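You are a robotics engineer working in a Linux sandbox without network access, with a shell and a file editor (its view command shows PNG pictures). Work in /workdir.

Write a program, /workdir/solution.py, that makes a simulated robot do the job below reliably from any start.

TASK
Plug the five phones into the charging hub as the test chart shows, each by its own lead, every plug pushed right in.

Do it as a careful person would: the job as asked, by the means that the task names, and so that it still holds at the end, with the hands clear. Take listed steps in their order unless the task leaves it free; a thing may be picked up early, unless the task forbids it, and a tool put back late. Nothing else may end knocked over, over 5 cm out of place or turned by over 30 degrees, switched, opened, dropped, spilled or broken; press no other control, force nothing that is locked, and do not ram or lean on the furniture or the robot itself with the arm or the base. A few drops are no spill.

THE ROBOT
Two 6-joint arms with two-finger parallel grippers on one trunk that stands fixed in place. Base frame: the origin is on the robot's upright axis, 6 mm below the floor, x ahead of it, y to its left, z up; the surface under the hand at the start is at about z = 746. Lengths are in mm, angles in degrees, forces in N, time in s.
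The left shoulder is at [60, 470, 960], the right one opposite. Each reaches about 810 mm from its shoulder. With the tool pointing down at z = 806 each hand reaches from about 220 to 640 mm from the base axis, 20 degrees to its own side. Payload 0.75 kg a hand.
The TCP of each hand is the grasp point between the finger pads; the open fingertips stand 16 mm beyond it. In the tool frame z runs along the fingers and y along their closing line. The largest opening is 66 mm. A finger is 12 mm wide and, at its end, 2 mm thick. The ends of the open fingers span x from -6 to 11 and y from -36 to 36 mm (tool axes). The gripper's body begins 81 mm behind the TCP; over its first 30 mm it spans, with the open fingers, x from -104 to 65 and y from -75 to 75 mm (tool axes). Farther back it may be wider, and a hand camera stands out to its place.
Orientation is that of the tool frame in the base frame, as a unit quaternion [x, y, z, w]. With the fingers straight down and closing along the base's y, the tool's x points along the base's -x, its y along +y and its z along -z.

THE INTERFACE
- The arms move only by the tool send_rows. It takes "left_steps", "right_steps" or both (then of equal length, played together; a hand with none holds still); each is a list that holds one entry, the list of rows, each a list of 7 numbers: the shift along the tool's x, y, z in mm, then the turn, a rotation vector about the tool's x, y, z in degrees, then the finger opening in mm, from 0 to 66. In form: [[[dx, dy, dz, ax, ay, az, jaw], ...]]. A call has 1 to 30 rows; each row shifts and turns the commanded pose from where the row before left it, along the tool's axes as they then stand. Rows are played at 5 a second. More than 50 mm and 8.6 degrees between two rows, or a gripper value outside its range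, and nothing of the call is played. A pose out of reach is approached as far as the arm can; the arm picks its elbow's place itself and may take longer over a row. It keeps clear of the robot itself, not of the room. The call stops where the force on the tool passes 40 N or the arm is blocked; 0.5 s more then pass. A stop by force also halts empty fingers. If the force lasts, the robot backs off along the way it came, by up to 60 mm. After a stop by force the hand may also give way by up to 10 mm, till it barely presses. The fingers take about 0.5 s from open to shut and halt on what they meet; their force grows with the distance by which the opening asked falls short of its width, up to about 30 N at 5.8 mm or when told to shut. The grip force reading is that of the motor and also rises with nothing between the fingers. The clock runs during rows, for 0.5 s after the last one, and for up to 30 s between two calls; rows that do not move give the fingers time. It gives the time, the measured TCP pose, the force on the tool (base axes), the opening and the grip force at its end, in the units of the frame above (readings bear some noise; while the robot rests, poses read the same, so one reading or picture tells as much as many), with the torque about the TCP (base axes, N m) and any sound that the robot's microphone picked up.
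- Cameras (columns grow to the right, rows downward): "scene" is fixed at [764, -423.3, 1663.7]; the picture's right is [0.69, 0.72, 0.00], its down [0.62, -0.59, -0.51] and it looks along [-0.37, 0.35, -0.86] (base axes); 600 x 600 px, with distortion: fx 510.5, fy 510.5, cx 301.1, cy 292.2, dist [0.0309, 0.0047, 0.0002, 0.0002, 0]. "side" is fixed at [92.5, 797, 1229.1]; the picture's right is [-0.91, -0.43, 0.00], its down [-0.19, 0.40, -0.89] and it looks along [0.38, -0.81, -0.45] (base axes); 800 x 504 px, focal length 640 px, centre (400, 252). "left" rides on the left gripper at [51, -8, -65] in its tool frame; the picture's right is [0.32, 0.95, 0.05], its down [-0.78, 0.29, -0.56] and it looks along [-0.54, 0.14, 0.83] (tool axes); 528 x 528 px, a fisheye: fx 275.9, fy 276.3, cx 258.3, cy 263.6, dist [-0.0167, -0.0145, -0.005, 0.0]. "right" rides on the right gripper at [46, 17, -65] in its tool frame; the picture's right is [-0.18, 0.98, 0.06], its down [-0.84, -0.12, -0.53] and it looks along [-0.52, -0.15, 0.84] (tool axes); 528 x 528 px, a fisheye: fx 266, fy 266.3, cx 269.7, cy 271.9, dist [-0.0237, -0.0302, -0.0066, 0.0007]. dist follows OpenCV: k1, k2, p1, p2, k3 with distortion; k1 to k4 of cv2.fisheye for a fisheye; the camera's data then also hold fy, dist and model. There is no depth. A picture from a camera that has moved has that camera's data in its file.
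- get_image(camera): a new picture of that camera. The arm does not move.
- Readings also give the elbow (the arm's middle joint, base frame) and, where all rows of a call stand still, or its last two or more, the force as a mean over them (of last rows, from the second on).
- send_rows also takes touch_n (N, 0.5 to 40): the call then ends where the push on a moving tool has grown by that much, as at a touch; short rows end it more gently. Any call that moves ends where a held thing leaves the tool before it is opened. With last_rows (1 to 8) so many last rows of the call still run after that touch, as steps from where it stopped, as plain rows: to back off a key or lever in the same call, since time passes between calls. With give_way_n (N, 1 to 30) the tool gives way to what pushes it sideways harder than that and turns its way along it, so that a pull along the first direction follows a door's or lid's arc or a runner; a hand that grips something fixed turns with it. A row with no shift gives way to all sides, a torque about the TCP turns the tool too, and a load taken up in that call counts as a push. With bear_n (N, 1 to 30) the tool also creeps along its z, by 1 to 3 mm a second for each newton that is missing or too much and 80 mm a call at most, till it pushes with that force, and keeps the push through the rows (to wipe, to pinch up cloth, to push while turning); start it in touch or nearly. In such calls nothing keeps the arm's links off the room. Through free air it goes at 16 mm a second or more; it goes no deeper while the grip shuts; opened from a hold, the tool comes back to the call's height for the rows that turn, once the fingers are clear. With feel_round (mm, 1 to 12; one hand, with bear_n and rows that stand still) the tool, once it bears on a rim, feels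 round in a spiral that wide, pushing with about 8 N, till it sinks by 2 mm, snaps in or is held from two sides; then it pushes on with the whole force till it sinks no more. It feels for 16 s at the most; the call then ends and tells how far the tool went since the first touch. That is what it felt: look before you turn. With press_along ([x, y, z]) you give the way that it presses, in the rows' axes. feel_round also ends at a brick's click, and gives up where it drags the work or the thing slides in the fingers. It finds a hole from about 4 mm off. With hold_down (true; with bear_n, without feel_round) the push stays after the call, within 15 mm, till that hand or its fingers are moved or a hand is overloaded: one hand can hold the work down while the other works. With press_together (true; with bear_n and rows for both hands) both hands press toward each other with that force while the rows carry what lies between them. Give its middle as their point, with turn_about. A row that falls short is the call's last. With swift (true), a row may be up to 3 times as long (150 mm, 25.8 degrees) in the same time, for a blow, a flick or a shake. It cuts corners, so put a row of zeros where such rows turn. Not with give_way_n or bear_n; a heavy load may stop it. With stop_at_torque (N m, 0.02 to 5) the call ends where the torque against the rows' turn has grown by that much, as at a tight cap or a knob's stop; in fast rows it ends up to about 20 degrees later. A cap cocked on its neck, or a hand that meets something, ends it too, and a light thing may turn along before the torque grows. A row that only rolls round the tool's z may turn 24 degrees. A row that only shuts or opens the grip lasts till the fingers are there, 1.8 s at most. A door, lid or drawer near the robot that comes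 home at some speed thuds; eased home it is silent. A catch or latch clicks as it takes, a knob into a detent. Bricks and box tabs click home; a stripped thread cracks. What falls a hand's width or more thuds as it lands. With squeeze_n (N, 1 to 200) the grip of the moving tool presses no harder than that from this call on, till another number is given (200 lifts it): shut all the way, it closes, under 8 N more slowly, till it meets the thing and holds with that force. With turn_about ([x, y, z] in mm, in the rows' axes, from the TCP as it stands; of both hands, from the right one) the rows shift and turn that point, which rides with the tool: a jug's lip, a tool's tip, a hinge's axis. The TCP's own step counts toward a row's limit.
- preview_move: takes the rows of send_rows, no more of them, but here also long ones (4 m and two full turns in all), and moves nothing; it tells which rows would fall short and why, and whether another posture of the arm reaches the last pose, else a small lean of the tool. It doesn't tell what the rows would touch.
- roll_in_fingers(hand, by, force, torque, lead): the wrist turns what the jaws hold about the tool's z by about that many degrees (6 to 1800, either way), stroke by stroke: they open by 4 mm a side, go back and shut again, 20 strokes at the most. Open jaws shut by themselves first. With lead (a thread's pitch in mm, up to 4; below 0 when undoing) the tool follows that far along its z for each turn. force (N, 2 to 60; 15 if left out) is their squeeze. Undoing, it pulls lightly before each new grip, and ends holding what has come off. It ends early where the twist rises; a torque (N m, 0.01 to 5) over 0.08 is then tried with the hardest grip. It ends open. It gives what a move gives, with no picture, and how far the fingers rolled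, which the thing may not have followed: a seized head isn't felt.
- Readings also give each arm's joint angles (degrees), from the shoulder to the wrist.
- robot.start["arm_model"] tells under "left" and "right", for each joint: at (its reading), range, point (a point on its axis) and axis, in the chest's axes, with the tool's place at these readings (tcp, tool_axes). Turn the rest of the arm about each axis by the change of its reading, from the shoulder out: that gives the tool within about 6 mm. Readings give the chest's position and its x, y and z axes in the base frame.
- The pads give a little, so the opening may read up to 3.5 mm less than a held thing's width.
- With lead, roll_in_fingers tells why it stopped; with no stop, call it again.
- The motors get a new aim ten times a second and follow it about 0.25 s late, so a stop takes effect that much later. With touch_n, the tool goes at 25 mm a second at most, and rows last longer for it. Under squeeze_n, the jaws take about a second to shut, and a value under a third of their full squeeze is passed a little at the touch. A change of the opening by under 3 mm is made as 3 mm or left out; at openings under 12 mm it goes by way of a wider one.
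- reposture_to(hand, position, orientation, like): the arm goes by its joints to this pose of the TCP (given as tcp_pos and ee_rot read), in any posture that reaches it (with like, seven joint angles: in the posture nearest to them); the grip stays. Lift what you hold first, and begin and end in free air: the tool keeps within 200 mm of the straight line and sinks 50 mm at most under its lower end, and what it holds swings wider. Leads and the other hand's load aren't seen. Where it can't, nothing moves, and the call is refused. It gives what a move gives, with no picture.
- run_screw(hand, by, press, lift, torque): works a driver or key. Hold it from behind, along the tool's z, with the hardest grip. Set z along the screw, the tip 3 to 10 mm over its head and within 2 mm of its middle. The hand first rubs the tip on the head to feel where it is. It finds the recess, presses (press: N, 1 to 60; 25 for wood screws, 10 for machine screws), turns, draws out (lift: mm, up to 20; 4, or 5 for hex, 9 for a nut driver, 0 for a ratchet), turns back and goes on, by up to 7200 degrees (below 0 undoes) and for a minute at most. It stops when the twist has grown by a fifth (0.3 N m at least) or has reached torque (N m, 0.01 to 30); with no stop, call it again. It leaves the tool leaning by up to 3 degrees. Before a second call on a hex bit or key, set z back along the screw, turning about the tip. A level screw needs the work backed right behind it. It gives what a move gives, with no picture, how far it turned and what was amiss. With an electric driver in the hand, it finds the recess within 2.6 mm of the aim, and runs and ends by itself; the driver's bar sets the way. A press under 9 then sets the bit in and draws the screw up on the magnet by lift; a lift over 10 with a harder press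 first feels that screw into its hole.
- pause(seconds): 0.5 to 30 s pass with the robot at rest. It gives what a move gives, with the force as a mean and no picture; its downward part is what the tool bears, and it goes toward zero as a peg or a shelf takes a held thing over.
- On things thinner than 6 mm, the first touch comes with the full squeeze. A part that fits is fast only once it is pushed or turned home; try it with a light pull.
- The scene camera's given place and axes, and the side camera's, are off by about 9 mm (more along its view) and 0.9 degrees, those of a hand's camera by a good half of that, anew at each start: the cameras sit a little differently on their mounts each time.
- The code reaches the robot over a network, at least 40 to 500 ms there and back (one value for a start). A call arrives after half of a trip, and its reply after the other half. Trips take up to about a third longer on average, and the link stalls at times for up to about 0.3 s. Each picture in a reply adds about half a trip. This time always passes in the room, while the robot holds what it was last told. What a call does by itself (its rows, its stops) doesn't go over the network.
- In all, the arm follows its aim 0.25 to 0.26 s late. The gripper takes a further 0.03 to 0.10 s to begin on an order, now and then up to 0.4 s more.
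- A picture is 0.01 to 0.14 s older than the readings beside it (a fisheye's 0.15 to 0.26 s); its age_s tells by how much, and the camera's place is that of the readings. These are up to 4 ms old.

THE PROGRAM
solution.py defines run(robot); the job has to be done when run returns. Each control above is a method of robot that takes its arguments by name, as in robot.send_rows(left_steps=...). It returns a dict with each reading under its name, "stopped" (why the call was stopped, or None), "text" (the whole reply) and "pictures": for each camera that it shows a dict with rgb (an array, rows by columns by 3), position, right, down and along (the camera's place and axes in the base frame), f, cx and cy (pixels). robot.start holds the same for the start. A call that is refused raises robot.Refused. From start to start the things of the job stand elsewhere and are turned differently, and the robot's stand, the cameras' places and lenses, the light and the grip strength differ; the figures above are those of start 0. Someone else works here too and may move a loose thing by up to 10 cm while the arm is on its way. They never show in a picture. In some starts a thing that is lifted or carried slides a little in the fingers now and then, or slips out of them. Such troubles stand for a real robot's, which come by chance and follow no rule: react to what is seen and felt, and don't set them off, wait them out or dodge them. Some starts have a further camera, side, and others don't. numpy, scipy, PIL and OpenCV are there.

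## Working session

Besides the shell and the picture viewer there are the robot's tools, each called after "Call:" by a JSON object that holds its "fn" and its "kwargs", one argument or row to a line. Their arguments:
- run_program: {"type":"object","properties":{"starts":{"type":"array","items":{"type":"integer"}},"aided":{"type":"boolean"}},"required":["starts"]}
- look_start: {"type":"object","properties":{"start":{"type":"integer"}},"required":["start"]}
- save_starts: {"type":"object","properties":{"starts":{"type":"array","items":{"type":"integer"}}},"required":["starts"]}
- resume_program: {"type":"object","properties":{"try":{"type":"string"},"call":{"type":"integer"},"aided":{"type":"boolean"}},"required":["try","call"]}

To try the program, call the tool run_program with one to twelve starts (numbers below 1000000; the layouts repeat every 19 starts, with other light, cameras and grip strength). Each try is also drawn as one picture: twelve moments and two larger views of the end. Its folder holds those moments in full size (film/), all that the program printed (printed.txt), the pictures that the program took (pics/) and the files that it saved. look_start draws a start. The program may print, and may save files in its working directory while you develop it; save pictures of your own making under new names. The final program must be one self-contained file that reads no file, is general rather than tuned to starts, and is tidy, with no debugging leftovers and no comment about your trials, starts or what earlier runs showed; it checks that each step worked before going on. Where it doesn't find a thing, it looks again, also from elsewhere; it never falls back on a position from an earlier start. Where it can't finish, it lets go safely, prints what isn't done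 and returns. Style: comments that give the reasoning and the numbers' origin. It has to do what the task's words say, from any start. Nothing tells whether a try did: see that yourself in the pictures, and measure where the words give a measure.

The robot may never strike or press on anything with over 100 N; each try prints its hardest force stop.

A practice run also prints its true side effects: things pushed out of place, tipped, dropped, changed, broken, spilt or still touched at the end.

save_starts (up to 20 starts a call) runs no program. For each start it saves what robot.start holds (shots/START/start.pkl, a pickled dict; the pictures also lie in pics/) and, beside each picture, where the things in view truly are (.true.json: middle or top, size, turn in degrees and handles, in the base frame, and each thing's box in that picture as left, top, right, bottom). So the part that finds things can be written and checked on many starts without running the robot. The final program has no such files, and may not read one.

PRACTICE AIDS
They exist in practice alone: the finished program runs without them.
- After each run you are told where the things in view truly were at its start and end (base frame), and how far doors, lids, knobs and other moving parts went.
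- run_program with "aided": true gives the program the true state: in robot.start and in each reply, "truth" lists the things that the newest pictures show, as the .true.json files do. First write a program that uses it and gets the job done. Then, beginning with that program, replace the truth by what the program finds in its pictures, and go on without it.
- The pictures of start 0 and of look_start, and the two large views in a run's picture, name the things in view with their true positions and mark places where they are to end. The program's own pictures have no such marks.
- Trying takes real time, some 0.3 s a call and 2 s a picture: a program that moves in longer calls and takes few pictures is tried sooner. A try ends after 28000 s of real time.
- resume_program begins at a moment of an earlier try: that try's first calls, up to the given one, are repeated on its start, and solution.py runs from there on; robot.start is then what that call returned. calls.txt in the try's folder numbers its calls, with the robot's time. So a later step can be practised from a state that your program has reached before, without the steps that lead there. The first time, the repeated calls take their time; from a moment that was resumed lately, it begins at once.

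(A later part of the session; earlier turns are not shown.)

View /workdir/v/a.png

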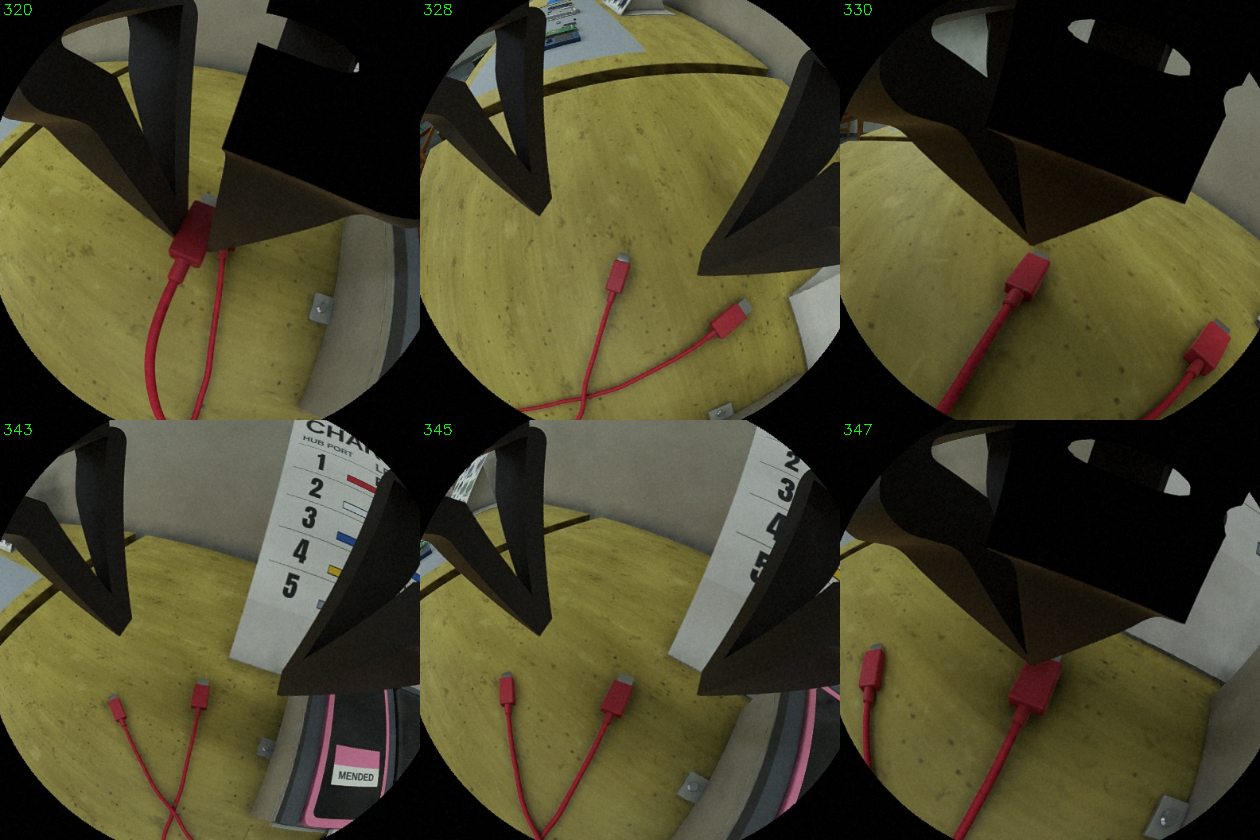

